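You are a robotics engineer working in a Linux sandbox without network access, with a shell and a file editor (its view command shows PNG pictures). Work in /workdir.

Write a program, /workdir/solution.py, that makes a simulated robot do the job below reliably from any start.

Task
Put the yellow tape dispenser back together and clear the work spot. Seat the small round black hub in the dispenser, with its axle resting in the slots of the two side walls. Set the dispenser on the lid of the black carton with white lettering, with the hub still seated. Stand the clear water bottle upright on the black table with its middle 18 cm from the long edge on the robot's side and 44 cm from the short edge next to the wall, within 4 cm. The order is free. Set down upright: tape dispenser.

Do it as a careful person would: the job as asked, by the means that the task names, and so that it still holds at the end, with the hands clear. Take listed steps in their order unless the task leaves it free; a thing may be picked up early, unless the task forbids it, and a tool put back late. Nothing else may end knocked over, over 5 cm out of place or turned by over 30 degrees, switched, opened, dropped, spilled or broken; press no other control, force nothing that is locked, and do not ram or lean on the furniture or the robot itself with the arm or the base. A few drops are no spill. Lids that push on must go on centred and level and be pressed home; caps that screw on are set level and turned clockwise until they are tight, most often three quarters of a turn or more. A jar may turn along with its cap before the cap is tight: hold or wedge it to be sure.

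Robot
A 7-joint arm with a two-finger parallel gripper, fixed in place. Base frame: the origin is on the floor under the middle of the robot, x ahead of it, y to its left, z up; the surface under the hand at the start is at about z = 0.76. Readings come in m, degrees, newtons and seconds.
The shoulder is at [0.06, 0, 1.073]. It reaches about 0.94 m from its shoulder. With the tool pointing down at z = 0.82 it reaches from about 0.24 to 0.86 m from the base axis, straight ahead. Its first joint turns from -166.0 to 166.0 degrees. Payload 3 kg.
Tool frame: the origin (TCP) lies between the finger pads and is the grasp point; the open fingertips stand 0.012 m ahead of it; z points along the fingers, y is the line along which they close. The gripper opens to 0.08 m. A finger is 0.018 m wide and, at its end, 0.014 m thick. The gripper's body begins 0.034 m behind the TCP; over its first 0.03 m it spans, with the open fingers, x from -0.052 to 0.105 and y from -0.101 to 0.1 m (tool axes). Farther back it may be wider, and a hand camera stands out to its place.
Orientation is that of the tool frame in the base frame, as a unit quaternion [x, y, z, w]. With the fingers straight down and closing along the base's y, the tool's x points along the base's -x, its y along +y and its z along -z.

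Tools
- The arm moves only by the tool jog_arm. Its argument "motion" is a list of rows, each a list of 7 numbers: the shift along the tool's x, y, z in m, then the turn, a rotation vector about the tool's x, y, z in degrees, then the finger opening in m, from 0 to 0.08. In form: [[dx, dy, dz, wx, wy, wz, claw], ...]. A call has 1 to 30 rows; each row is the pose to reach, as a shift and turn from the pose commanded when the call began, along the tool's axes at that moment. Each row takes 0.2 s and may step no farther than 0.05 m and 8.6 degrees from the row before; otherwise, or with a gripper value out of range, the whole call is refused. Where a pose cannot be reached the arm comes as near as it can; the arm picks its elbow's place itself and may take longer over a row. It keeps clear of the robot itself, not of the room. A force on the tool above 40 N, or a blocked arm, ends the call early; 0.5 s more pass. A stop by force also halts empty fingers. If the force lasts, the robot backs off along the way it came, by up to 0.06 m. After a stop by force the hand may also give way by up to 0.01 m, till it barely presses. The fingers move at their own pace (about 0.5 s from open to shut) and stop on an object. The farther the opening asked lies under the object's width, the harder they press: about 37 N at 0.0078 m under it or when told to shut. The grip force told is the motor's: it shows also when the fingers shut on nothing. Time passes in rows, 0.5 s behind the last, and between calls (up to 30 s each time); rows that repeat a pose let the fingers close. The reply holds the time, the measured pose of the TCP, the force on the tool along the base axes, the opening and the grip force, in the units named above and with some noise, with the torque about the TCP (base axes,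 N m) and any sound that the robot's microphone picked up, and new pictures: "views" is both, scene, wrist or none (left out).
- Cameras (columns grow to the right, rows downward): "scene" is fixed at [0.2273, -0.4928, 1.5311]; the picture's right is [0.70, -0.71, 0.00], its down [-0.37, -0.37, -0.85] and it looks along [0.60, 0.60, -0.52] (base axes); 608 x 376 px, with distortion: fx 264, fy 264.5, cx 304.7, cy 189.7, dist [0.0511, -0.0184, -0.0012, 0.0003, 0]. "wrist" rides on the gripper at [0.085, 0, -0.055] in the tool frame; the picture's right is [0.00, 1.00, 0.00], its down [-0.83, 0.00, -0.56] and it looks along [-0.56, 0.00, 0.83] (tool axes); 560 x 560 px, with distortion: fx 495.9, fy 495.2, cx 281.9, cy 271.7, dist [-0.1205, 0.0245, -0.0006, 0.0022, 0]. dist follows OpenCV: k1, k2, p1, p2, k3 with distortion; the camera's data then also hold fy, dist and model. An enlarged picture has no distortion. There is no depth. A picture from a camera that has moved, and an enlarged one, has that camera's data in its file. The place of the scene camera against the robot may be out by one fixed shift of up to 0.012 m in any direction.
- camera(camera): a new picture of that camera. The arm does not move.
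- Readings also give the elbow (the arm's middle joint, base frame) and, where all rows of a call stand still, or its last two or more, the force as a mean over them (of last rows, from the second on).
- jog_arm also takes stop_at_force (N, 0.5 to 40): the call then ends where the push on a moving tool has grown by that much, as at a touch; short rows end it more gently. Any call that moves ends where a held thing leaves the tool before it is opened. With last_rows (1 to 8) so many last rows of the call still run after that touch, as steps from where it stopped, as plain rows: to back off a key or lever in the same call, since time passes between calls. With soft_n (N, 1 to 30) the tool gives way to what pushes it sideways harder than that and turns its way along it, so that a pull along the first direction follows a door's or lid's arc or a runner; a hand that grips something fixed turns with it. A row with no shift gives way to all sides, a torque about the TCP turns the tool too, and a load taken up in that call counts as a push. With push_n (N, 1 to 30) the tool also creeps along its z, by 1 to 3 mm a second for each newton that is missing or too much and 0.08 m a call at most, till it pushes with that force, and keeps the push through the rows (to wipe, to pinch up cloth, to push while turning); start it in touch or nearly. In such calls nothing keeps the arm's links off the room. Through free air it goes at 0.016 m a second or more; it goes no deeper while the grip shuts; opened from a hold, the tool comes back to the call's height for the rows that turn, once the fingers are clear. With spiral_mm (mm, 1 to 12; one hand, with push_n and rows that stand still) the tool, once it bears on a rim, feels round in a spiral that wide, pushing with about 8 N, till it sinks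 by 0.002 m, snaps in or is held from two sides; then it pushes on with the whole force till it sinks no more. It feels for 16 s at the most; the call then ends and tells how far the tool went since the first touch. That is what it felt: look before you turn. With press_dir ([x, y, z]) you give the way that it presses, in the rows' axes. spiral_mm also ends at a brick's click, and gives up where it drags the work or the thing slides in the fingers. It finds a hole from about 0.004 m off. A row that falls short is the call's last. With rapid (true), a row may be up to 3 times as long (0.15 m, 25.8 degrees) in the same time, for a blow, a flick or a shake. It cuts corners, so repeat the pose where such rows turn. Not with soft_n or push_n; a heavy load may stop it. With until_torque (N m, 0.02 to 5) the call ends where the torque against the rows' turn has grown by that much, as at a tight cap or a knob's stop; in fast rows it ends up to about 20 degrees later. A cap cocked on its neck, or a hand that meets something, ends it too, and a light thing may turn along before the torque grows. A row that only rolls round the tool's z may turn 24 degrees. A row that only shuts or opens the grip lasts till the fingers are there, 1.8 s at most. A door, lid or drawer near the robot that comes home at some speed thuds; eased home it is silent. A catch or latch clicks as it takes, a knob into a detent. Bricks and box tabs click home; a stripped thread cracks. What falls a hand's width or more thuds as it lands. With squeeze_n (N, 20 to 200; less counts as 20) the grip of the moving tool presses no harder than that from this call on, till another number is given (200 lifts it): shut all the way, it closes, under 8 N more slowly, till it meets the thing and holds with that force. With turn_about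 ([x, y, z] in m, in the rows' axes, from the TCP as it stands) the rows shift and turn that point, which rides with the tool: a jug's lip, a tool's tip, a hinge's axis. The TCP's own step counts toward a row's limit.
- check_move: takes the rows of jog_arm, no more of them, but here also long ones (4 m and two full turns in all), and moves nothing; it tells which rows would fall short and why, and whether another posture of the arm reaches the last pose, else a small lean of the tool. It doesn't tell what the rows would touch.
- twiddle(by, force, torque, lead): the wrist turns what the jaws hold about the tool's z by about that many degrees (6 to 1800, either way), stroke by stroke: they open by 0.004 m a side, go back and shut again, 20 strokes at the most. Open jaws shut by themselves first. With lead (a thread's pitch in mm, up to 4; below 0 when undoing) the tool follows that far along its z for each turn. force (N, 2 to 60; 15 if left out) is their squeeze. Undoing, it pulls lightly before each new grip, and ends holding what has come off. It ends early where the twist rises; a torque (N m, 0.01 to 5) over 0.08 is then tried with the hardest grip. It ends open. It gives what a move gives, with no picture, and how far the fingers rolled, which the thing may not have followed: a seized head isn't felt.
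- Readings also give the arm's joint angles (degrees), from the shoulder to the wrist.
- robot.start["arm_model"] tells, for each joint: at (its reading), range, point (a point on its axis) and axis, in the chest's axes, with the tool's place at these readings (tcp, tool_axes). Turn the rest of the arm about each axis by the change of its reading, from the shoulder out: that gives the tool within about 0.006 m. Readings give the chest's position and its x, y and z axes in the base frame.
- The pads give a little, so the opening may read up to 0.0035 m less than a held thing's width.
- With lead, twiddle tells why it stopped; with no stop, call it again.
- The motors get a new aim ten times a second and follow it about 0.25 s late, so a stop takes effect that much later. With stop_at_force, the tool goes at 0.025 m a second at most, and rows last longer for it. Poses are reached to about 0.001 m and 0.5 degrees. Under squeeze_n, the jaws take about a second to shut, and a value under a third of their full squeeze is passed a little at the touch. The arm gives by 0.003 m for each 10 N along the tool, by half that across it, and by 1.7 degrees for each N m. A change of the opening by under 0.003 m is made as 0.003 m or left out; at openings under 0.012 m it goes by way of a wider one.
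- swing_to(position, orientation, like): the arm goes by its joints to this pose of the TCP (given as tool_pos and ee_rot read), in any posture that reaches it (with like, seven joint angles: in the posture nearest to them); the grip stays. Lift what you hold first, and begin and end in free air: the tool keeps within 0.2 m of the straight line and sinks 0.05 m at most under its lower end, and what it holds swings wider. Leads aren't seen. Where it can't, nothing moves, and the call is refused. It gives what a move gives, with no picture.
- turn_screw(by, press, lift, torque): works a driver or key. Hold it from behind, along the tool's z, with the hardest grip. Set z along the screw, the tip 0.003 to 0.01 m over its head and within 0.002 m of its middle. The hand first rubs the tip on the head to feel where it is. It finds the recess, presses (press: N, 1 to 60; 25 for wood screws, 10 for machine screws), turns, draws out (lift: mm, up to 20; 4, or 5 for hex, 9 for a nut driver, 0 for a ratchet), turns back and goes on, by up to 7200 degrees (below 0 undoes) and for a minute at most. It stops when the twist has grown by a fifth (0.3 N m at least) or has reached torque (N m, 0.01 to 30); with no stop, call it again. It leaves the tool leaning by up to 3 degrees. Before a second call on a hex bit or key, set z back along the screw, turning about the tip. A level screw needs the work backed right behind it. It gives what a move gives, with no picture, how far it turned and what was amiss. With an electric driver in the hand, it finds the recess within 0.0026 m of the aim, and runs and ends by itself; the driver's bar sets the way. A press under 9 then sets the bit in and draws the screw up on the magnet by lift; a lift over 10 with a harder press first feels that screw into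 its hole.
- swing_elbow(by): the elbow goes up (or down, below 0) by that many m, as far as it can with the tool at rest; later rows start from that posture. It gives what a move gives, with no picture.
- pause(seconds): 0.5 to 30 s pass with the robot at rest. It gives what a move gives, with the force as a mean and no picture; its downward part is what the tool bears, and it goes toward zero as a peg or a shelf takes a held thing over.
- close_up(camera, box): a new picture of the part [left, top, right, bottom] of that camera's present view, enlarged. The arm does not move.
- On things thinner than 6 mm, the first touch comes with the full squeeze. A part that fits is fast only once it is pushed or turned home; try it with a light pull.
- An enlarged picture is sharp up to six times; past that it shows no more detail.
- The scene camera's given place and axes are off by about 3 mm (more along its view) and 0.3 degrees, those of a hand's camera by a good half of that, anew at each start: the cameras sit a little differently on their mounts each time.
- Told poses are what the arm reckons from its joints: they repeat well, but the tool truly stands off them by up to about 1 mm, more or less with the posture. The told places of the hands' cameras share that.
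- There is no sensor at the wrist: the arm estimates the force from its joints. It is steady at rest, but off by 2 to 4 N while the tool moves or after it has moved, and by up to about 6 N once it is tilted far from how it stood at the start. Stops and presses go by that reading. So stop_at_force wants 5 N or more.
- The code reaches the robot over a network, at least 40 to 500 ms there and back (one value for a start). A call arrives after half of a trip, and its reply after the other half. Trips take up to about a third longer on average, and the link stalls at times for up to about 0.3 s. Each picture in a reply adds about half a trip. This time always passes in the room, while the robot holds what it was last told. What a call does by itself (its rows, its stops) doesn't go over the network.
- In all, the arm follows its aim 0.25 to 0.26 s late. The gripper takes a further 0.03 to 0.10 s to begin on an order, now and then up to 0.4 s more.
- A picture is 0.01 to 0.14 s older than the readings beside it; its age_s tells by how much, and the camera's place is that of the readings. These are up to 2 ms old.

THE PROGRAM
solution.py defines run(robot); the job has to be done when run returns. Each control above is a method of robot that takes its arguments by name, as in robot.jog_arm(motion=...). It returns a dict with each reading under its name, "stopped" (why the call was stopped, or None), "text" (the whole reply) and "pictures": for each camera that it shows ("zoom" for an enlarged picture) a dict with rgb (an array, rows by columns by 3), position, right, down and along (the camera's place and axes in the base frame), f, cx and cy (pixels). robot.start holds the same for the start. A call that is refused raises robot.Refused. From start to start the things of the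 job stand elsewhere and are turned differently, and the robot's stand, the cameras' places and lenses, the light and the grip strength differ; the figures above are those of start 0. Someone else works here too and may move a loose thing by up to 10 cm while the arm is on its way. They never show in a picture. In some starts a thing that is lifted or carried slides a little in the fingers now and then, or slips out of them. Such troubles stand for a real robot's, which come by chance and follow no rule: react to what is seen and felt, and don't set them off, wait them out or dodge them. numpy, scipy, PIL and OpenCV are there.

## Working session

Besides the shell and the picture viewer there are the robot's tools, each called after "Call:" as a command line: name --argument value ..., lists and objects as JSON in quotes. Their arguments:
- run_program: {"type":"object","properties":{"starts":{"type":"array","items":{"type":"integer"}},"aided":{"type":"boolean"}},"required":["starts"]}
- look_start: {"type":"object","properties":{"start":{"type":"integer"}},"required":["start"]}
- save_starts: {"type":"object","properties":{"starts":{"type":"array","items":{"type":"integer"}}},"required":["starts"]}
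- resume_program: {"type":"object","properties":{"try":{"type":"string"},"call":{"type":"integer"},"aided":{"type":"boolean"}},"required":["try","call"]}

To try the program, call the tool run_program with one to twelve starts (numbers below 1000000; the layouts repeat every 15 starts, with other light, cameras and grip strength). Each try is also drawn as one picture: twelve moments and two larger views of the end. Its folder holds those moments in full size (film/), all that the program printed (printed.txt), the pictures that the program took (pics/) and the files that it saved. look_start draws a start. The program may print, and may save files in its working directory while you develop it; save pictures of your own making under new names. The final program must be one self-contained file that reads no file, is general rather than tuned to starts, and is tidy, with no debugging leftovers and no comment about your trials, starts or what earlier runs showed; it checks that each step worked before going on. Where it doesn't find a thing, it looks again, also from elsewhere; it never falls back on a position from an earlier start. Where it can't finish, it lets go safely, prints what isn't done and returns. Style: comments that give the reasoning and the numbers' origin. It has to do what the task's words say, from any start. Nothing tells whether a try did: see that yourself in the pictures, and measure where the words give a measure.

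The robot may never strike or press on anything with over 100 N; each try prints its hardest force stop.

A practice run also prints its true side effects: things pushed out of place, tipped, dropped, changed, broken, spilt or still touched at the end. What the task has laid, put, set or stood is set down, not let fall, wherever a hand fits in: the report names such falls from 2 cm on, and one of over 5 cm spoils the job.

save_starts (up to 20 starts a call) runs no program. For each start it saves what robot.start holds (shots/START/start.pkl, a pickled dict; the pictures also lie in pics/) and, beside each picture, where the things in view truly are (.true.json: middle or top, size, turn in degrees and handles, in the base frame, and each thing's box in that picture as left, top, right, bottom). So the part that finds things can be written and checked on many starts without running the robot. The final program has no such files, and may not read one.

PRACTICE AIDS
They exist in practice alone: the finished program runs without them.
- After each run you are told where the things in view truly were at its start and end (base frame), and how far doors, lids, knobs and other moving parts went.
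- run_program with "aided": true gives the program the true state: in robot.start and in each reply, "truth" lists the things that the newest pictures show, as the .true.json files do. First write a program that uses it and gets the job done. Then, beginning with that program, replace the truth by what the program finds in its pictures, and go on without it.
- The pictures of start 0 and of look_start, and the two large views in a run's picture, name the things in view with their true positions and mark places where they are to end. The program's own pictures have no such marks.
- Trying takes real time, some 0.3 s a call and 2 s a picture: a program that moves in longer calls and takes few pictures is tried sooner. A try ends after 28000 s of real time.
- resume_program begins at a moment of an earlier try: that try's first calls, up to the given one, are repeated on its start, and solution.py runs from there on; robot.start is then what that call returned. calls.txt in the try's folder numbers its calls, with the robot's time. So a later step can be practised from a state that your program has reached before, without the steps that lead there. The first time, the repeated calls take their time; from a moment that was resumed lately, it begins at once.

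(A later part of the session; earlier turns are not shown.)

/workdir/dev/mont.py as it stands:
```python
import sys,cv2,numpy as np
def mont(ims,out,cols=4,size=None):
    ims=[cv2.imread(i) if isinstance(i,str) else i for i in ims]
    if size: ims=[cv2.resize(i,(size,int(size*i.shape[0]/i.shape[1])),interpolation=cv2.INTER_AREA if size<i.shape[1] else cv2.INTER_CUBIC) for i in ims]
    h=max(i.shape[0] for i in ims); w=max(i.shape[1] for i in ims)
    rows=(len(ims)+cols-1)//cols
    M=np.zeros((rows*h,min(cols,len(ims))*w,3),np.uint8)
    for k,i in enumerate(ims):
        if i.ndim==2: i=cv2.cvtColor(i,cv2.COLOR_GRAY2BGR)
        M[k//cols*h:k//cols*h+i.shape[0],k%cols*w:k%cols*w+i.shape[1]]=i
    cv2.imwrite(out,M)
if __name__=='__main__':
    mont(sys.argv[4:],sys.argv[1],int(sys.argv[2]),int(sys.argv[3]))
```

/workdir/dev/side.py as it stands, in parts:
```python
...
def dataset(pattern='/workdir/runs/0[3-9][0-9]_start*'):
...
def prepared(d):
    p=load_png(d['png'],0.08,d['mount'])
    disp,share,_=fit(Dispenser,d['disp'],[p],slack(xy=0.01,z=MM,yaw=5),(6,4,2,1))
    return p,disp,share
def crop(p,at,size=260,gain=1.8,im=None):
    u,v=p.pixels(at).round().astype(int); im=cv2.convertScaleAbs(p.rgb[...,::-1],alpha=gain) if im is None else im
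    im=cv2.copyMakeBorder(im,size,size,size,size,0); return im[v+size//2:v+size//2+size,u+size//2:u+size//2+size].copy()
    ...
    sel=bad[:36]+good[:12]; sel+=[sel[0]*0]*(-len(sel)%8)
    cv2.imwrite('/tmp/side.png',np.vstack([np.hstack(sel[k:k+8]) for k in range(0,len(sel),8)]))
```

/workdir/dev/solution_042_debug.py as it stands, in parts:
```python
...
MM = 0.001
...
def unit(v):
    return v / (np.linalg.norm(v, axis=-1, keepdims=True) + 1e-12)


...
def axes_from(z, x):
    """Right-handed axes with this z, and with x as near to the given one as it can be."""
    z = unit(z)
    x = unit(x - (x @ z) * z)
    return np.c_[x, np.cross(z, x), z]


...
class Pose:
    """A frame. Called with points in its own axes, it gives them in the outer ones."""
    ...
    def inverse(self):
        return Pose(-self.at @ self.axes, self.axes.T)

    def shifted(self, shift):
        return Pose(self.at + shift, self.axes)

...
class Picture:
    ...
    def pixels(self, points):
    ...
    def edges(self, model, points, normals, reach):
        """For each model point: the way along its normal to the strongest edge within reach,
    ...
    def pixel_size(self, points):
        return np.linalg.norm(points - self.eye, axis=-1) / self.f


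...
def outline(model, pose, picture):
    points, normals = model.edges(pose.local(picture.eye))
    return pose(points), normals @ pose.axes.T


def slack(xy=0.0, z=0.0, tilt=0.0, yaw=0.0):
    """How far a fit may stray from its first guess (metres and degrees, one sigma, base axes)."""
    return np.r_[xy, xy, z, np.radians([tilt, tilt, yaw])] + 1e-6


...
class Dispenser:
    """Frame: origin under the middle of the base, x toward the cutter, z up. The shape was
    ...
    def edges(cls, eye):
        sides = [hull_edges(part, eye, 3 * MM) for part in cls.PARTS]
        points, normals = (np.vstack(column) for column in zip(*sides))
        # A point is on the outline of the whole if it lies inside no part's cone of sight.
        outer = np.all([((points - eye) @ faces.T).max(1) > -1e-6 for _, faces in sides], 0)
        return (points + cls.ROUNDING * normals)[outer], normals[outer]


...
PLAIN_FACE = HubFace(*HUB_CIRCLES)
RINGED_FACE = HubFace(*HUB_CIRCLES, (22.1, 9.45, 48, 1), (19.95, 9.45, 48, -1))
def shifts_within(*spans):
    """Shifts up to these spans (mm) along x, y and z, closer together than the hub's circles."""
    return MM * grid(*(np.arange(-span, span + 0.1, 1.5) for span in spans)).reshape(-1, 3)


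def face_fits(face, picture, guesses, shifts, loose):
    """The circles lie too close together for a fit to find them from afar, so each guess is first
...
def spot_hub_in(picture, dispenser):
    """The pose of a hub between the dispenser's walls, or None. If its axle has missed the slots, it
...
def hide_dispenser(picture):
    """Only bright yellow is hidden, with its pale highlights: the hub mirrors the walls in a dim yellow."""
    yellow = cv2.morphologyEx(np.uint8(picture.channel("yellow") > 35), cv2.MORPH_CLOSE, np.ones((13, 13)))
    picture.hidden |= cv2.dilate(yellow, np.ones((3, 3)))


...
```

```bash
cd /workdir; cat runs/042_start100/log.txt | cut -c1-220 | tail -80; cat dev/lib.py dev/plan.py
```

```text
[   0.0 #0] > survey
[  31.3 #19]   find_lid [ 721.9  495.5 1028.3] az-0.1 zt0.0@132   shares[0.67, 0.22, 0.49, 0.88, 0.86, 0.86]
[  31.3 #19]   survey None  
[  31.3 #19] > calibrate
[  37.7 #21]   find_hub [ 562.4 -116.2  781. ] az-0.8 zt15.2@28   shares[0.95, 0.93, 0.95]
[  53.8 #29]   calibrate None   shares[0.95, 0.63, 0.94, 0.93, 0.91, 0.97]
[  62.7 #33]   find_dispenser [896.7 191.2 759. ] az25.7 zt0.0@110   shares[0.94, 0.5, 0.33, 0.25, 0.1]
[  68.2 #36]   find_hub [ 564.9 -115.2  781.2] az-1.4 zt13.2@30   shares[0.96, 0.97, 0.96]
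[  68.2 #36] > bring_to_work_spot
[  77.5 #41]   refit Dispenser [895.8 191.2 758.9] az25.5 zt0.0@109 shares[0.93]
[  80.0 #43]   refit Dispenser [896.5 191.6 758.6] az25.5 zt0.0@145 shares[0.85]
[  93.4 #52]   feel False  | q[ 11  73   4  48   6  32 -19] gap 0.08 F[ 0.2 -1.8  1.8] z 0.8214
[  93.4 #52]   approach [896.6 191.6 758.6] az25.5 zt0.0@145  
[  97.0 #54]   clasp None  | q[ 11  73   4  48   6  32 -19] gap 0.0639 F[-0.2 -3.3  1.5] z 0.8214
[ 119.1 #65]    stopped: stopped in row 15: the force on the tool changed by as much as was asked; the commanded pose now lies on the r [0.2, -1.8, -8.5] 0.0639
[ 120.5 #66]   feel True  | q[ -55   45   26   92  -18   76 -169] gap 0.0639 F[ 0.6 -2.2 -9.1] z 0.8223
[ 125.9 #69]   bring_to_work_spot None  
[ 133.0 #72]   find_dispenser [ 558.9 -335.8  760.7] az146.4 zt0.0@155   shares[0.96, 0.68, 0.97, 0.68, 0.11]
[ 136.3 #74]   find_hub [ 565.3 -115.2  781.2] az-1.4 zt13.1@30   shares[0.97, 0.97, 0.97]
[ 136.3 #74] > take_hub
[ 155.0 #85]   feel False  | q[-13  26  -2 134 130  30  19] gap 0.0797 F[-0.1 -1.1  2.3] z 0.7858 shares[0.93, 0.96]
[ 155.0 #85]   approach [ 565.  -115.1  781.4] az-1.4 zt13.1@30  
[ 158.5 #87]   clasp None  | q[-13  26  -2 134 130  30  19] gap 0.0738 F[-0.2 -1.7  2.3] z 0.7857
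[ 160.8 #88]   take_hub None  
[ 160.8 #88] > seat_hub
[ 170.6 #92]   hub_in_hand [-2.2 -0.   5.8] az89.9 zt122.3@-0   shares[0.99, 0.99, 0.99]
[ 170.6 #92]   refit Dispenser [ 558.3 -336.7  759.9] az146.4 zt0.0@146 shares[0.93]
[ 174.0 #94]   hub_in_hand [-1.9 -0.2  5.8] az89.8 zt122.5@-0   shares[0.99, 0.99, 0.99]
[ 174.0 #94]   refit Dispenser [ 557.  -337.8  759.9] az146.3 zt0.0@160 shares[0.97]
[ 174.0 #94]   aim_at_slots [ 584.1 -357.8  835.6] az-124.0 zt147.5@56   shares[0.93]
[ 187.8 #102]    stopped: stopped in row 21: the force on the tool changed by as much as was asked; the commanded pose now lies on the r [0.5, -2.4, 1.8] 0.0738
[ 189.1 #103]   feel True  | q[ -50   37   10  103   35   51 -123] gap 0.0738 F[ 3.2 -0.9  3.4] z 0.8381
[ 193.8 #106]   seat_hub None  
[ 199.7 #109]   find_dispenser [ 558.4 -337.   760.4] az145.6 zt0.0@108   shares[0.92, 0.67, 0.92]
[ 204.3 #111]   find_hub_in_dispenser [-33.1   0.1  75. ] az90.2 zt90.2@90   shares[0.85, 0.94, 0.48, 0.48, 0.23]
[ 211.7 #114]   find_lid [ 719.4  495.9 1033.9] az-0.0 zt0.0@140   shares[0.73, 0.33, 0.37, 0.89, 0.87, 0.88]
[ 211.7 #114] > bring_to_lid
[ 222.2 #119]   refit Dispenser [ 559.5 -337.8  760.6] az145.6 zt0.0@161 shares[0.99]
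[ 224.7 #121]   refit Dispenser [ 562.4 -340.   760.5] az145.6 zt0.0@155 shares[1.0]
[ 237.9 #130]   feel False  | q[ -36   29    1  128   -3    7 -178] gap 0.0778 F[-2.  -2.1  2.2] z 0.8124
[ 237.9 #130]   approach [ 558.3 -337.2  760.5] az145.6 zt0.0@155  
[ 241.4 #132]   clasp None  | q[ -36   29    1  128   -3    7 -177] gap 0.0667 F[-2.2 -0.7  2. ] z 0.8123
[ 265.8 #145]    stopped: stopped in row 15: the force on the tool changed by as much as was asked; the commanded pose now lies on the r [-1.4, -1.4, -2.9] 0.0667
[ 267.1 #146]   feel True  | q[  20   46   29   57  -21   66 -180] gap 0.0667 F[-1.3 -1.6 -4.2] z 1.0861
[ 272.6 #149]   bring_to_lid None  
[ 279.9 #152]   find_dispenser [ 709.6  496.  1033.1] az-135.4 zt0.0@137   shares[0.9, 0.41, 0.18]
[ 294.1 #160]   find_hub_in_dispenser None   shares[0.59, 0.47, 0.4, 0.25, 0.89, 0.87]
[ 387.1 #199] !! SETBACK no clear way leads to the pose shares[0.22, 0.23, 0.21, 0.2, 0.2, 0.24]
[ 387.1 #199] > recover
[ 387.1 #199]   recover None  
[ 390.2 #201]   find_dispenser [ 709.5  496.2 1033. ] az-135.4 zt0.0@-53   shares[0.89, 0.4, 0.12, 0.12]
[ 397.9 #205]   find_hub_in_dispenser [-32.7  -0.4  74.7] az90.2 zt90.1@91   shares[0.86, 0.85, 0.67, 0.41, 0.34, 0.26]
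[ 401.0 #207]   find_bottle [722.4 310.3 992.1] az-0.0 zt0.0@130   shares[1.0, 0.13]
[ 401.0 #207] > move_bottle
[ 410.1 #212]   refit Bottle [722.2 310.1 991.9] az-0.0 zt0.0@104 shares[1.0]
[ 412.5 #214]   refit Bottle [722.5 310.  991.6] az0.0 zt0.0@-176 shares[1.0]
[ 425.7 #223]   feel False  | q[15 32  5 90 39 52 86] gap 0.0787 F[ 2.2 -1.6  0.3] z 0.9898
[ 425.7 #223]   approach [722.5 310.  991.6] az0.0 zt0.0@-176  
[ 430.9 #225]   clasp None  | q[15 32  5 90 39 52 86] gap 0.0301 F[ 2.3 -1.5  0.4] z 0.9898
[ 446.0 #234]    stopped: stopped in row 13: the force on the tool changed by as much as was asked; the commanded pose now lies on the r [1.1, -2.2, 0.1] 0.0301
[ 447.4 #235]   feel True  | q[  8 -21   2 156  43  58  57] gap 0.0301 F[ 1.2 -2.1 -0.6] z 0.9906
[ 452.6 #238]   move_bottle None  
[ 456.6 #240]   find_bottle [402.8 147.1 992.1] az0.0 zt0.0@102   shares[1.0, 0.02]
[ 456.6 #240] end mount [ 1.65  0.15 -3.62] [-0.19 -0.23 -0.13] goal [0.40104442 0.14820382 0.76      ]
import glob,json,pickle,time,sys,os
for _f in sorted(glob.glob('/workdir/src/*.py')): exec(compile(open(_f).read(),_f,'exec'))
from mont import mont
CAM_AXES=np.c_[[0,1,0],[-0.8258,0,-0.564],[-0.564,0,0.8258]]
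def load_png(png,gap=0.08,mount=np.zeros(6)):
    d=json.load(open(png[:-4]+'.json')); d={k:(np.array(v,float) if isinstance(v,list) else v) for k,v in d.items()}
    d['rgb']=cv2.imread(png)[...,::-1]; A=np.c_[d['right'],d['down'],d['along']]@CAM_AXES.T; A=Rotation.from_matrix(A).as_matrix()
    return Picture(d,Pose(d['position']-A@[0.085,0,-0.055],A),gap,mount)
def load_run(run): return [load_png(f) for f in sorted(glob.glob(f'{run}/pics/*_wrist.png'))]
def load_pkl(f,gap=0.08,mount=np.zeros(6)):
    d=pickle.load(open(f,'rb')); return Picture(d['pic'],Pose(d['p'],d['R']),gap,mount)
def draw(pic,model=None,pose=None,gain=1.0,reach=1.0):
    im=cv2.convertScaleAbs(pic.rgb[...,::-1],alpha=gain); im[pic.hidden>0]//=2
    if pose is not None:
        P,N=outline(model,pose,pic); way,found,seen=pic.edges(model,P,N,reach*MM); ok=found&(abs(way)<1.3*(0.3*MM+pic.pixel_size(P)))
        for (u,v),o,f in zip(pic.pixels(P),ok,found): cv2.circle(im,(int(u+.5),int(v+.5)),1,(0,255,0) if o else (0,0,255) if f else (255,80,0),-1)
    return im
def show(p): return None if p is None else (np.round(p.at,4).tolist(),round(bearing(p.x),1),round(angle(p.z,Z),1))
from lib import *
import functools
DISP={0:(.795,-.095,171),1:(.843,.099,-83),2:(.948,-.049,-7),3:(.648,-.637,-58),4:(.891,-.069,-114),5:(.876,.024,-16),6:(.873,.135,-180),7:(.894,.193,-5),8:(.85,.151,-13),9:(.909,-.08,-19),10:(.896,.192,115),11:(.521,-.618,57),12:(.898,-.059,-123),13:(.843,.169,-172),14:(.877,.022,176)}
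HUB={0:(.565,-.065),1:(.565,-.115),2:(.565,-.165),3:(.354,-.445),4:(.615,-.065),5:(.565,-.015),6:(.565,-.165),7:(.615,-.015),8:(.565,-.115),9:(.565,-.165),10:(.565,-.115),11:(.389,-.481),12:(.615,-.065),13:(.565,-.015),14:(.565,-.015)}
def world(k):
    A=turn(Z,-45 if k in (3,11) else 0); return Pose(np.r_[HUB[k],0]-A@[.565,-.065,0],A)
class Stub:
    start=pickle.load(open('/workdir/shots/0/start.pkl','rb'))
    class Refused(Exception): pass
@functools.lru_cache(None)
def bare0():
    return bare_ground(load_run('/workdir/runs/013_start15')[:6])
def make(k):
    W=world(k); j=Job(Stub); r=j.room
    j.edge=W@Pose([.225,0,.76]); j.wall_end=.6355; r.put('wall',W@Pose([.225,.6355+1.05,3]),half=(9,1)); b=W([.406,.453,0])
    r.put("bucket", Pose(np.r_[b[:2], BUCKET_RIM + 0.015]), radius=BUCKET_RADIUS + 0.005); r.put("knob", Pose(np.r_[b[:2], BUCKET_TOP]), radius=0.03)
    j.lid=W@Pose([.719,.546,1.034]); r.put('carton',j.lid,half=Lid.HALF); j.bottle_goal=W([.405,.1955,.76])
    x,y,a=DISP[k]; j.keep("dispenser", Pose([x,y,.76],turn(Z,a-90))); j.keep("hub", W@Pose([.565,-.065,.7812],turn(heading(120),12.8))); j.keep("bottle", W@Pose([.722,.361,.992]))
    j.bare=map_coordinates(bare0(),np.moveaxis((W.local(GROUND)-GROUND[0,0])[...,:2]/CELL,-1,0),order=1)
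    return j
```

```bash
cd /workdir/dev; export OMP_NUM_THREADS=1; cat > t10.py <<'E'
from side import *
import lib
D=dataset('/workdir/runs/042_start*'); print(len(D))
sh=[]
_f=lib.fit
def ff(*a,**k):
    r=_f(*a,**k); sh.append(round(float(r[1]),2)); return r
lib.fit=ff
ims=[]
for d in D:
    p,disp,share=prepared(d); im=np.ascontiguousarray(crop(p,disp(Dispenser.SEAT),240)); sh.clear(); h=lib.spot_hub_in(p,disp)
    tag=d['png'].split('/')[3][9:]+'/'+d['png'].split('/')[-1][:-10]
    s=unit(p.eye-disp(Dispenser.SEAT))@disp.axes
    e=None if h is None else (((disp.inverse()@h).at-Dispenser.SEAT)*1e3).round(1)
    print(tag,'z',round(disp.at[2],2),'sight',s.round(2),'dist',round(np.linalg.norm(p.eye-disp.at),2),e,sh)
    cv2.putText(im,tag,(2,12),0,0.45,(0,255,0) if h else (0,0,255),1); ims.append(im)
ims+=[ims[0]*0]*(-len(ims)%7)
cv2.imwrite('/tmp/side.png',np.vstack([np.hstack(ims[k:k+7]) for k in range(0,len(ims),7)]))
E
python3 t10.py
```

```text
38
100/138 z 0.76 sight [0.34 0.68 0.65] dist 0.35 [0.3 0.1 2.5] [0.94, 0.48, 0.48, 0.23]
100/187 z 1.03 sight [ 0.72 -0.26  0.65] dist 0.34 None []
100/189 z 1.03 sight [0.65 0.59 0.48] dist 0.33 [-0.8 -0.7  1.1] [0.62, 0.49, 0.4, 0.26]
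100/191 z 1.03 sight [ 0.74 -0.2   0.65] dist 0.34 None []
100/194 z 1.03 sight [0.74 0.2  0.65] dist 0.34 None []
100/242 z 1.03 sight [ 0.69 -0.32  0.65] dist 0.34 None []
100/244 z 1.03 sight [0.7  0.53 0.48] dist 0.32 [-1.  -0.6  1. ] [0.62, 0.41, 0.34, 0.26]
101/138 z 0.76 sight [0.34 0.68 0.65] dist 0.35 [-0.2 -0.2  1.7] [0.96, 0.4, 0.36, 0.43]
101/182 z 1.03 sight [0.29 0.83 0.47] dist 0.34 [-0.2  0.   1.7] [0.82, 0.47, 0.24, 0.31]
102/140 z 0.76 sight [0.34 0.68 0.65] dist 0.35 [0.9 0.  1.8] [0.94, 0.35, 0.43, 0.54]
102/190 z 1.03 sight [0.27 0.84 0.48] dist 0.34 [ 1.  -0.   1.8] [0.79, 0.51, 0.47, 0.26]
104/172 z 0.76 sight [ 0.34 -0.67  0.65] dist 0.35 [ 0.5 -0.3  2.1] [1.0, 0.52, 0.29, 0.36]
104/219 z 1.03 sight [0.24 0.84 0.48] dist 0.34 [ 0.  -0.1  1.8] [0.83, 0.41, 0.26, 0.24]
90/096 z 0.76 sight [-0.01  0.77  0.64] dist 0.35 [0.1 0.3 2.2] [0.98, 0.42, 0.39, 0.34]
90/127 z 0.76 sight [-0.27  0.71  0.64] dist 0.36 [-1.6  0.1  2.6] [1.0, 0.41, 0.22, 0.46]
90/171 z 1.03 sight [-0.05  0.96  0.28] dist 0.33 [-0.9  0.1  1.7] [0.67, 0.21, 0.44, 0.4]
91/127 z 0.76 sight [0.35 0.68 0.65] dist 0.34 [0.3 0.2 2.3] [0.96, 0.38, 0.38, 0.4]
91/176 z 1.03 sight [ 0.72 -0.26  0.65] dist 0.33 None []
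91/178 z 1.03 sight [0.66 0.59 0.47] dist 0.32 [-0.7 -0.8  1.2] [0.71, 0.48, 0.36, 0.22]
92/150 z 0.76 sight [0.34 0.68 0.65] dist 0.35 [0.5 0.1 2.3] [0.98, 0.54, 0.51, 0.4]
92/188 z 0.76 sight [0.08 0.76 0.65] dist 0.35 [-0.5 -0.1  1.5] [0.96, 0.41, 0.61, 0.61]
92/235 z 1.03 sight [0.23 0.73 0.65] dist 0.35 [-1.1 -0.2  1.4] [0.91, 0.58, 0.4, 0.3]
93/145 z 0.76 sight [0.33 0.68 0.65] dist 0.34 [ 1.1 -0.1  1.7] [0.94, 0.27, 0.37, 0.43]
93/194 z 1.03 sight [ 0.72 -0.26  0.65] dist 0.33 None []
93/196 z 1.03 sight [0.71 0.65 0.28] dist 0.31 [ 1.6 -0.2  1.8] [0.95, 0.47, 0.39, 0.24]
95/098 z 0.76 sight [-0.18 -0.74  0.65] dist 0.35 None [0.0, 0.38, 0.29, 0.03]
95/102 z 0.76 sight [ 0.71 -0.27  0.65] dist 0.33 None []
95/105 z 0.76 sight [-0.26 -0.72  0.65] dist 0.36 None [0.0, 0.33, 0.47, 0.27]
95/109 z 0.76 sight [ 0.76 -0.07  0.65] dist 0.33 None []
95/158 z 0.76 sight [-0.19 -0.74  0.65] dist 0.35 [-1.  -0.4  2.5] [1.0, 0.5, 0.35, 0.47]
95/206 z 1.03 sight [0.45 0.62 0.65] dist 0.34 [ 1.2 -0.2  1.9] [0.85, 0.33, 0.41, 0.34]
96/133 z 0.76 sight [0.35 0.69 0.64] dist 0.34 [0.5 0.1 2.3] [0.96, 0.4, 0.44, 0.58]
96/177 z 1.03 sight [0.24 0.73 0.64] dist 0.34 [ 0.1 -0.3  1.8] [0.87, 0.49, 0.39, 0.31]
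97/135 z 0.76 sight [0.35 0.68 0.65] dist 0.35 [1.4 0.2 2.8] [0.9, 0.4, 0.41, 0.46]
97/184 z 1.03 sight [0.26 0.84 0.47] dist 0.34 [0.8 0.1 1.7] [0.85, 0.49, 0.36, 0.3]
98/144 z 0.76 sight [0.35 0.68 0.65] dist 0.35 [0.9 0.1 1.6] [0.94, 0.39, 0.39, 0.44]
98/188 z 1.03 sight [ 0.72 -0.27  0.64] dist 0.33 None []
98/190 z 1.03 sight [0.66 0.59 0.47] dist 0.32 [-0.6 -0.8  1. ] [0.71, 0.48, 0.42, 0.23]
```

View /tmp/side.png

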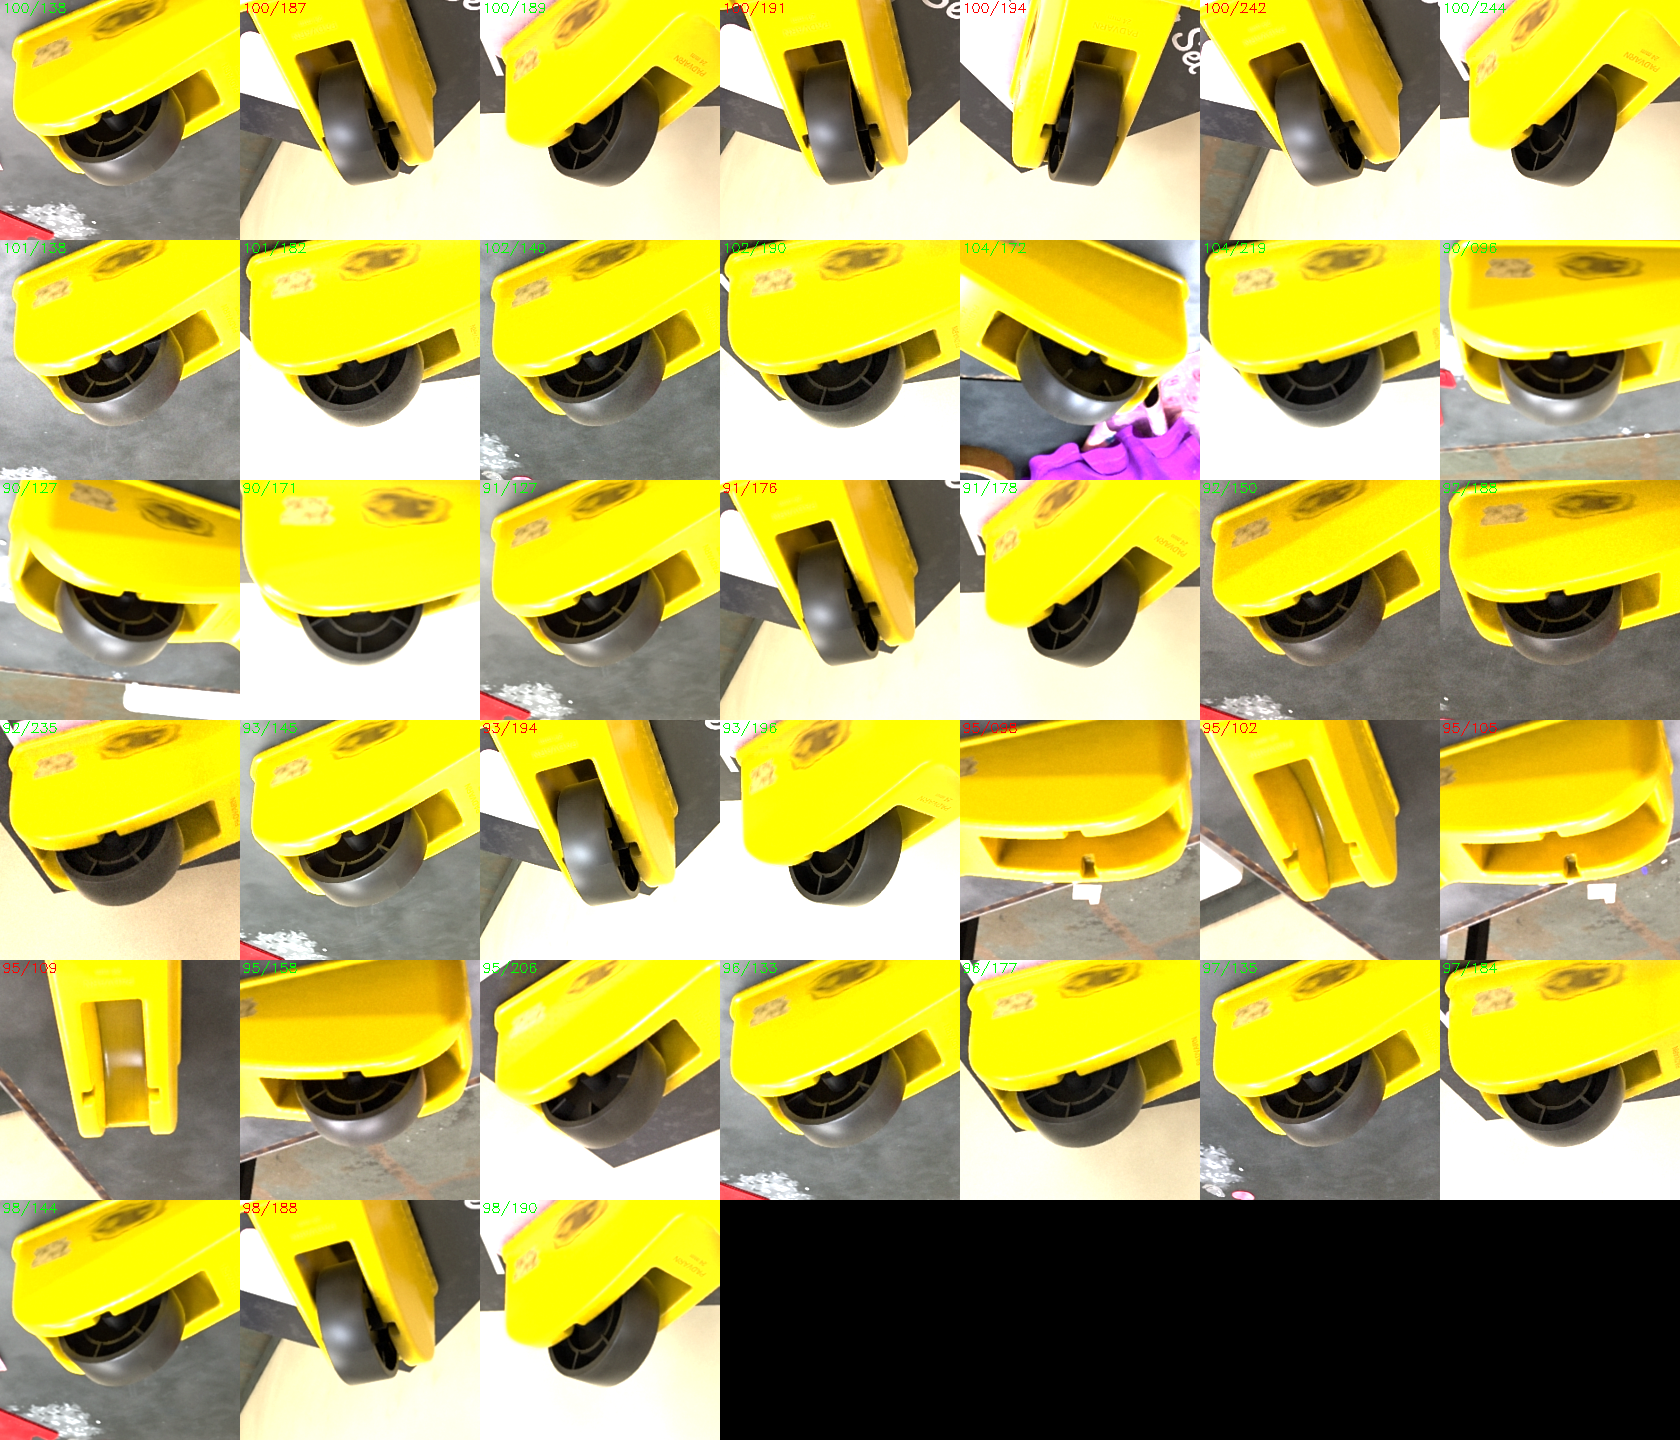

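```bash
cd /workdir/dev; export OMP_NUM_THREADS=1; cat > t11.py <<'E'
from side import *
import lib
D=dataset('/workdir/runs/042_start*')
want=['100/189','100/244','91/178','98/190','93/196','90/171','101/182','100/138']
ims=[]
for d in D:
    tag=d['png'].split('/')[3][9:]+'/'+d['png'].split('/')[-1][:-10]
    if tag not in want: continue
    p,disp,share=prepared(d); h=lib.spot_hub_in(p,disp)
    S=3; im=cv2.resize(cv2.convertScaleAbs(p.rgb[...,::-1],alpha=3),None,fx=S,fy=S,interpolation=cv2.INTER_CUBIC)
    P,N=outline(PLAIN_FACE,h,p); way,found,seen=p.edges(PLAIN_FACE,P,N,0.6*MM); ok=found&(abs(way)<1.3*(0.3*MM+p.pixel_size(P)))
    for (u,v),o,s in zip((p.pixels(P)+.5)*S,ok,seen):
        if s: cv2.circle(im,(int(u),int(v)),2,(0,255,0) if o else (0,0,255),-1)
    u,v=(p.pixels(h.at)*S).astype(int); c=im[v-160:v+260,u-210:u+210].copy(); cv2.putText(c,tag,(2,16),0,0.6,(255,0,255),2); ims.append(c)
cv2.imwrite('/tmp/side.png',np.vstack([np.hstack(ims[k:k+4]) for k in range(0,len(ims),4)]))
E
python3 t11.py; sed -i 's#runs/013_start15#runs/042_start90#' plan.py; grep -h "find_dispenser" ../runs/042_*/log.txt | grep " 10[0-9][0-9]\.[0-9]*\]" | cut -c1-100
```

```text
[ 279.9 #152]   find_dispenser [ 709.6  496.  1033.1] az-135.4 zt0.0@137   shares[0.9, 0.41, 0.18]
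[ 247.7 #148]   find_dispenser [ 882.4 -190.7 1034.1] az135.0 zt0.0@139   shares[0.87, 0.42, 0.09, 0
[ 243.1 #156]   find_dispenser [ 748.7  488.8 1034.4] az179.5 zt0.0@-37   shares[0.86, 0.41, 0.08, 0
[ 328.0 #180]   find_dispenser [ 708.4  539.7 1033.3] az179.6 zt0.0@0   shares[0.84, 0.47, 0.35, 0.0
[ 224.4 #139]   find_dispenser [ 708.2  490.9 1034.1] az-179.9 zt0.0@8   shares[0.82, 0.43, 0.14, 0.
[ 248.5 #143]   find_dispenser [ 710.   496.4 1034.1] az-135.6 zt0.0@137   shares[0.9, 0.42, 0.19]
[ 370.0 #194]   find_dispenser [ 719.   446.1 1034.2] az179.7 zt0.0@-1   shares[0.84, 0.44, 0.12, 0.
[ 269.3 #171]   find_dispenser [ 706.3  540.4 1033.7] az179.9 zt0.0@-34   shares[0.86, 0.36, 0.04, 0
[ 243.8 #150]   find_dispenser [ 738.2  540.3 1033.7] az-180.0 zt0.0@-175   shares[0.85, 0.42, 0.09,
[ 253.9 #154]   find_dispenser [ 709.   497.3 1032.7] az-134.9 zt0.0@97   shares[0.9, 0.4, 0.17]
```

View /tmp/side.png

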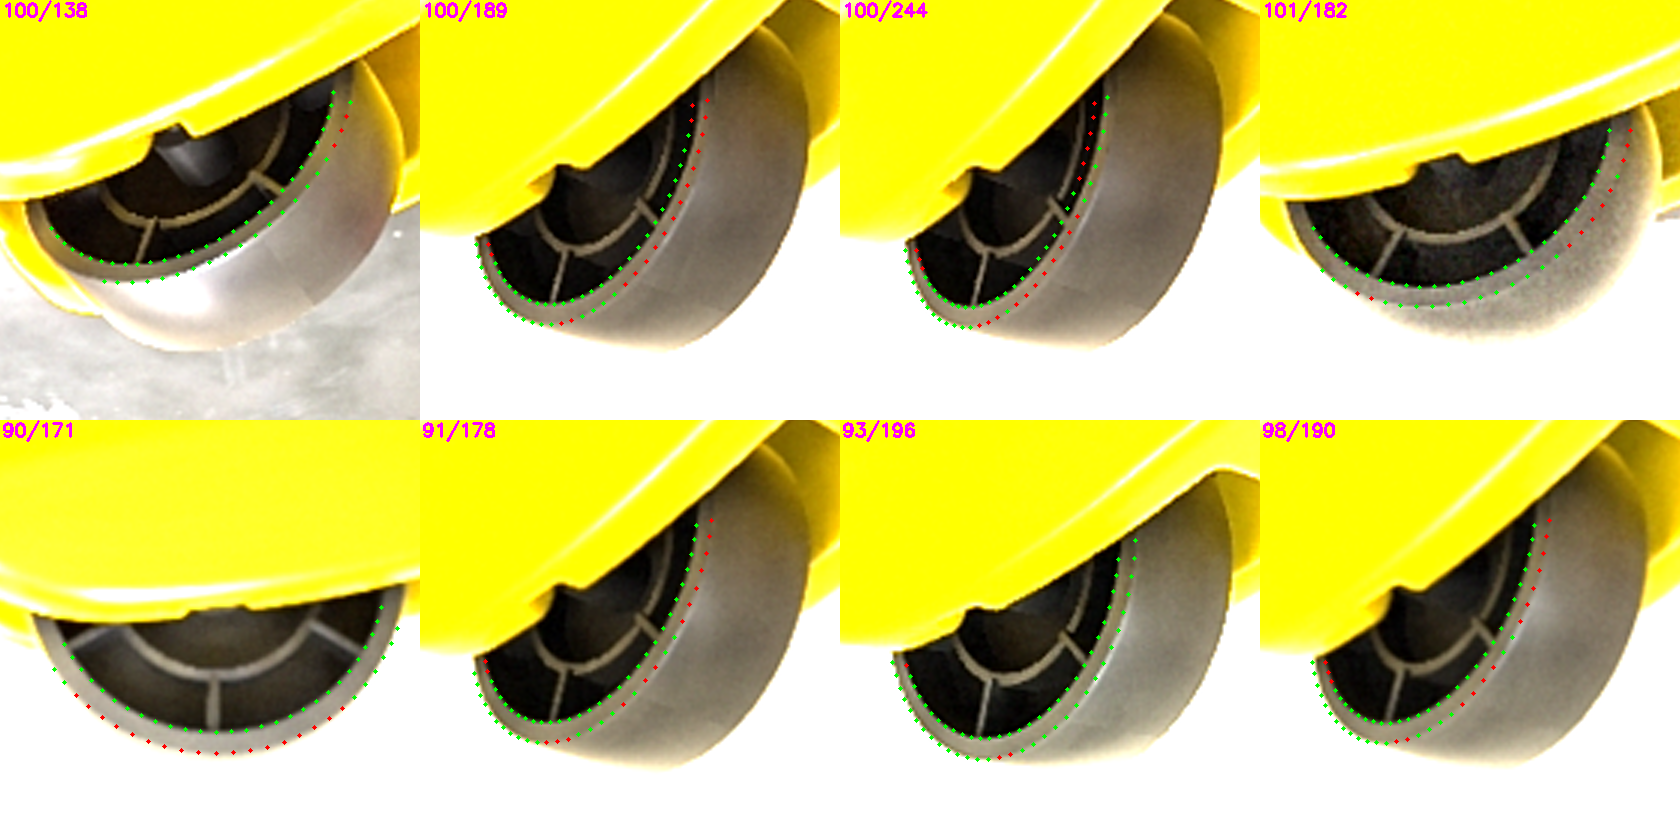

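```bash
cd /workdir; cp -r src src_bak_043pre; cd dev; export OMP_NUM_THREADS=1; cat > t12.py <<'E'
from side import *
import lib
D=dataset('/workdir/runs/042_start*')
def shares(picture,dispenser):
    seated = Pose(dispenser(Dispenser.SEAT), axes_from(dispenser.y, Z))
    on_walls = [seated.shifted(MM * (along * dispenser.x + 13.5 * Z)) for along in range(-30, 31, 12)]
    out=[]
    for face in (PLAIN_FACE,RINGED_FACE):
        for guesses, spans in (([seated], (3, 0, 3)), (on_walls, (6, 0, 4.5))):
            f=max(face_fits(face, picture, guesses, shifts_within(*spans) @ dispenser.axes.T, slack(MM, MM, 2, 2)),key=lambda r:r[1])
            out.append((round(float(f[1]),2),(((dispenser.inverse()@f[0]).at-Dispenser.SEAT)*1e3).round().astype(int).tolist()))
    return out
res=dict(n=0,right=0,seat=0,wrong=0,none=0)
for d in D:
    p,disp,share=prepared(d); hide_dispenser(p)
    tag=d['png'].split('/')[3][9:]+'/'+d['png'].split('/')[-1][:-10]
    s=unit(p.eye-disp(Dispenser.SEAT))@disp.axes
    o=shares(p,disp); print(tag,s.round(2),o)
    if abs(s[1])<0.35 or max(o)[0]<0.6: continue
    for x in (-20,-8,8,20,30):
        fake=disp.shifted(-MM*(x*disp.x+(15-0.15*x)*Z)); sh,e=max(shares(p,fake)); e=np.array(e); res['n']+=1
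        k='none' if sh<=0.6 else 'seat' if np.linalg.norm(e)<6 else 'right' if np.linalg.norm(e-[x,0,17-0.15*x])<5 else 'wrong'
        res[k]+=1
        if k in('seat','wrong'): print('    ',k,x,sh,e)
print(res)
E
time python3 t12.py
```

```text
100/138 [0.34 0.68 0.65] [(0.94, [0, 0, 2]), (0.48, [24, 0, 18]), (0.95, [0, 0, 2]), (0.33, [24, 0, 17])]
100/187 [ 0.72 -0.26  0.65] [(0.79, [-2, 0, 0]), (0.45, [0, -1, 8]), (0.64, [-3, 0, 0]), (0.43, [0, 0, 8])]
100/189 [0.65 0.59 0.48] [(0.62, [-1, -1, 1]), (0.49, [27, 0, 16]), (0.89, [1, 0, 2]), (0.32, [8, 0, 12])]
100/191 [ 0.74 -0.2   0.65] [(0.84, [-3, 0, 0]), (0.45, [0, -1, 14]), (0.66, [-2, -1, -3]), (0.31, [18, 0, 17])]
100/194 [0.74 0.2  0.65] [(0.89, [0, -1, 2]), (0.9, [9, 1, 8]), (0.81, [3, 0, 3]), (0.69, [11, 1, 9])]
100/242 [ 0.69 -0.32  0.65] [(0.62, [-1, 0, 1]), (0.39, [-1, 0, 8]), (0.53, [-3, 0, 0]), (0.48, [0, 0, 8])]
100/244 [0.7  0.53 0.48] [(0.62, [-1, -1, 1]), (0.41, [29, 0, 16]), (0.79, [1, 0, 2]), (0.38, [6, 0, 10])]
101/138 [0.34 0.68 0.65] [(0.96, [0, 0, 2]), (0.43, [12, 0, 18]), (0.96, [0, 0, 3]), (0.4, [23, 0, 16])]
101/182 [0.29 0.83 0.47] [(0.82, [0, 0, 2]), (0.47, [4, 0, 13]), (0.89, [0, 0, 2]), (0.46, [4, 0, 13])]
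102/140 [0.34 0.68 0.65] [(0.94, [1, 0, 2]), (0.54, [12, 0, 18]), (0.97, [0, 0, 2]), (0.4, [12, 0, 18])]
102/190 [0.27 0.84 0.48] [(0.79, [1, 0, 2]), (0.51, [6, 0, 14]), (0.89, [1, 0, 2]), (0.44, [8, 0, 12])]
104/172 [ 0.34 -0.67  0.65] [(1.0, [0, 0, 2]), (0.52, [-9, 0, 13]), (0.77, [0, 0, 1]), (0.44, [-9, 0, 13])]
104/219 [0.24 0.84 0.48] [(0.83, [0, 0, 2]), (0.41, [4, 0, 14]), (0.88, [0, 0, 2]), (0.41, [4, 0, 13])]
90/096 [-0.01  0.77  0.64] [(0.98, [0, 0, 2]), (0.42, [-3, 0, 18]), (0.98, [0, 0, 2]), (0.3, [0, 0, 18])]
90/127 [-0.27  0.71  0.64] [(1.0, [-2, 0, 3]), (0.46, [1, 0, 9]), (0.98, [-1, 0, 3]), (0.33, [-12, 0, 13])]
90/171 [-0.05  0.96  0.28] [(0.67, [-1, 0, 2]), (0.44, [-2, 0, 9]), (0.79, [-1, 0, 2]), (0.39, [-3, 0, 9])]
91/127 [0.35 0.68 0.65] [(0.96, [0, 0, 2]), (0.4, [11, 0, 18]), (0.98, [0, 0, 2]), (0.31, [24, 0, 17])]
91/176 [ 0.72 -0.26  0.65] [(0.75, [1, 0, 2]), (0.47, [1, 0, 8]), (0.63, [1, 0, 2]), (0.36, [0, 0, 9])]
91/178 [0.66 0.59 0.47] [(0.71, [-1, -1, 1]), (0.48, [27, 0, 16]), (0.86, [0, 0, 2]), (0.32, [27, 0, 16])]
92/150 [0.34 0.68 0.65] [(0.98, [1, 0, 2]), (0.54, [26, 0, 13]), (0.97, [1, 0, 2]), (0.42, [25, 0, 13])]
92/188 [0.08 0.76 0.65] [(0.96, [0, 0, 2]), (0.61, [0, 0, 18]), (0.97, [0, 0, 2]), (0.47, [1, 0, 16])]
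92/235 [0.23 0.73 0.65] [(0.91, [-1, 0, 1]), (0.58, [5, 0, 18]), (0.93, [-1, -1, 2]), (0.48, [8, 0, 18])]
93/145 [0.33 0.68 0.65] [(0.94, [1, 0, 2]), (0.43, [12, 0, 18]), (0.95, [1, 0, 2]), (0.35, [25, 0, 17])]
93/194 [ 0.72 -0.26  0.65] [(0.78, [-1, 0, 1]), (0.48, [3, 0, 9]), (0.63, [2, 0, 3]), (0.44, [1, 0, 8])]
93/196 [0.71 0.65 0.28] [(0.95, [2, 0, 2]), (0.47, [27, 0, 9]), (0.97, [2, 0, 2]), (0.35, [9, 0, 12])]
95/098 [-0.18 -0.74  0.65] [(0.0, [-3, 0, -3]), (0.38, [28, 0, 13]), (0.0, [-3, 0, -3]), (0.31, [28, 0, 13])]
95/102 [ 0.71 -0.27  0.65] [(0.17, [3, 0, -2]), (0.1, [-34, 0, 18]), (0.17, [3, 0, -2]), (0.08, [-24, 1, 19])]
95/105 [-0.26 -0.72  0.65] [(0.0, [-3, 0, -3]), (0.47, [-32, 0, 16]), (0.0, [-3, 0, -3]), (0.47, [-32, 0, 16])]
95/109 [ 0.76 -0.07  0.65] [(0.0, [-3, 0, 3]), (0.0, [2, 0, 13]), (0.0, [-1, 0, 0]), (0.08, [0, 1, 12])]
95/158 [-0.19 -0.74  0.65] [(1.0, [-1, 0, 3]), (0.5, [-4, 0, 19]), (0.98, [-1, 0, 3]), (0.44, [24, 0, 12])]
95/206 [0.45 0.62 0.65] [(0.85, [1, 0, 2]), (0.41, [12, 0, 19]), (0.62, [1, 0, 3]), (0.33, [0, 0, 16])]
96/133 [0.35 0.69 0.64] [(0.96, [0, 0, 2]), (0.58, [10, 0, 18]), (0.95, [1, 0, 2]), (0.38, [18, 0, 13])]
96/177 [0.24 0.73 0.64] [(0.87, [0, 0, 2]), (0.49, [9, 0, 18]), (0.91, [0, 0, 3]), (0.4, [7, 0, 18])]
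97/135 [0.35 0.68 0.65] [(0.9, [1, 0, 3]), (0.46, [11, 0, 18]), (0.91, [1, 0, 3]), (0.38, [-6, 0, 18])]
97/184 [0.26 0.84 0.47] [(0.85, [1, 0, 2]), (0.49, [7, 0, 10]), (0.9, [0, 0, 2]), (0.4, [4, 0, 13])]
98/144 [0.35 0.68 0.65] [(0.94, [1, 0, 2]), (0.44, [10, 0, 18]), (0.97, [0, 0, 1]), (0.33, [24, 0, 18])]
98/188 [ 0.72 -0.27  0.64] [(0.75, [1, 0, 2]), (0.26, [-10, 0, 11]), (0.56, [-1, 1, 1]), (0.33, [0, 0, 8])]
98/190 [0.66 0.59 0.47] [(0.71, [-1, -1, 1]), (0.48, [27, 0, 16]), (0.85, [0, 0, 1]), (0.29, [24, 0, 18])]
{'n': 135, 'right': 134, 'seat': 0, 'wrong': 0, 'none': 1}
real	0m12.390s
user	0m12.202s
sys	0m0.115s
```

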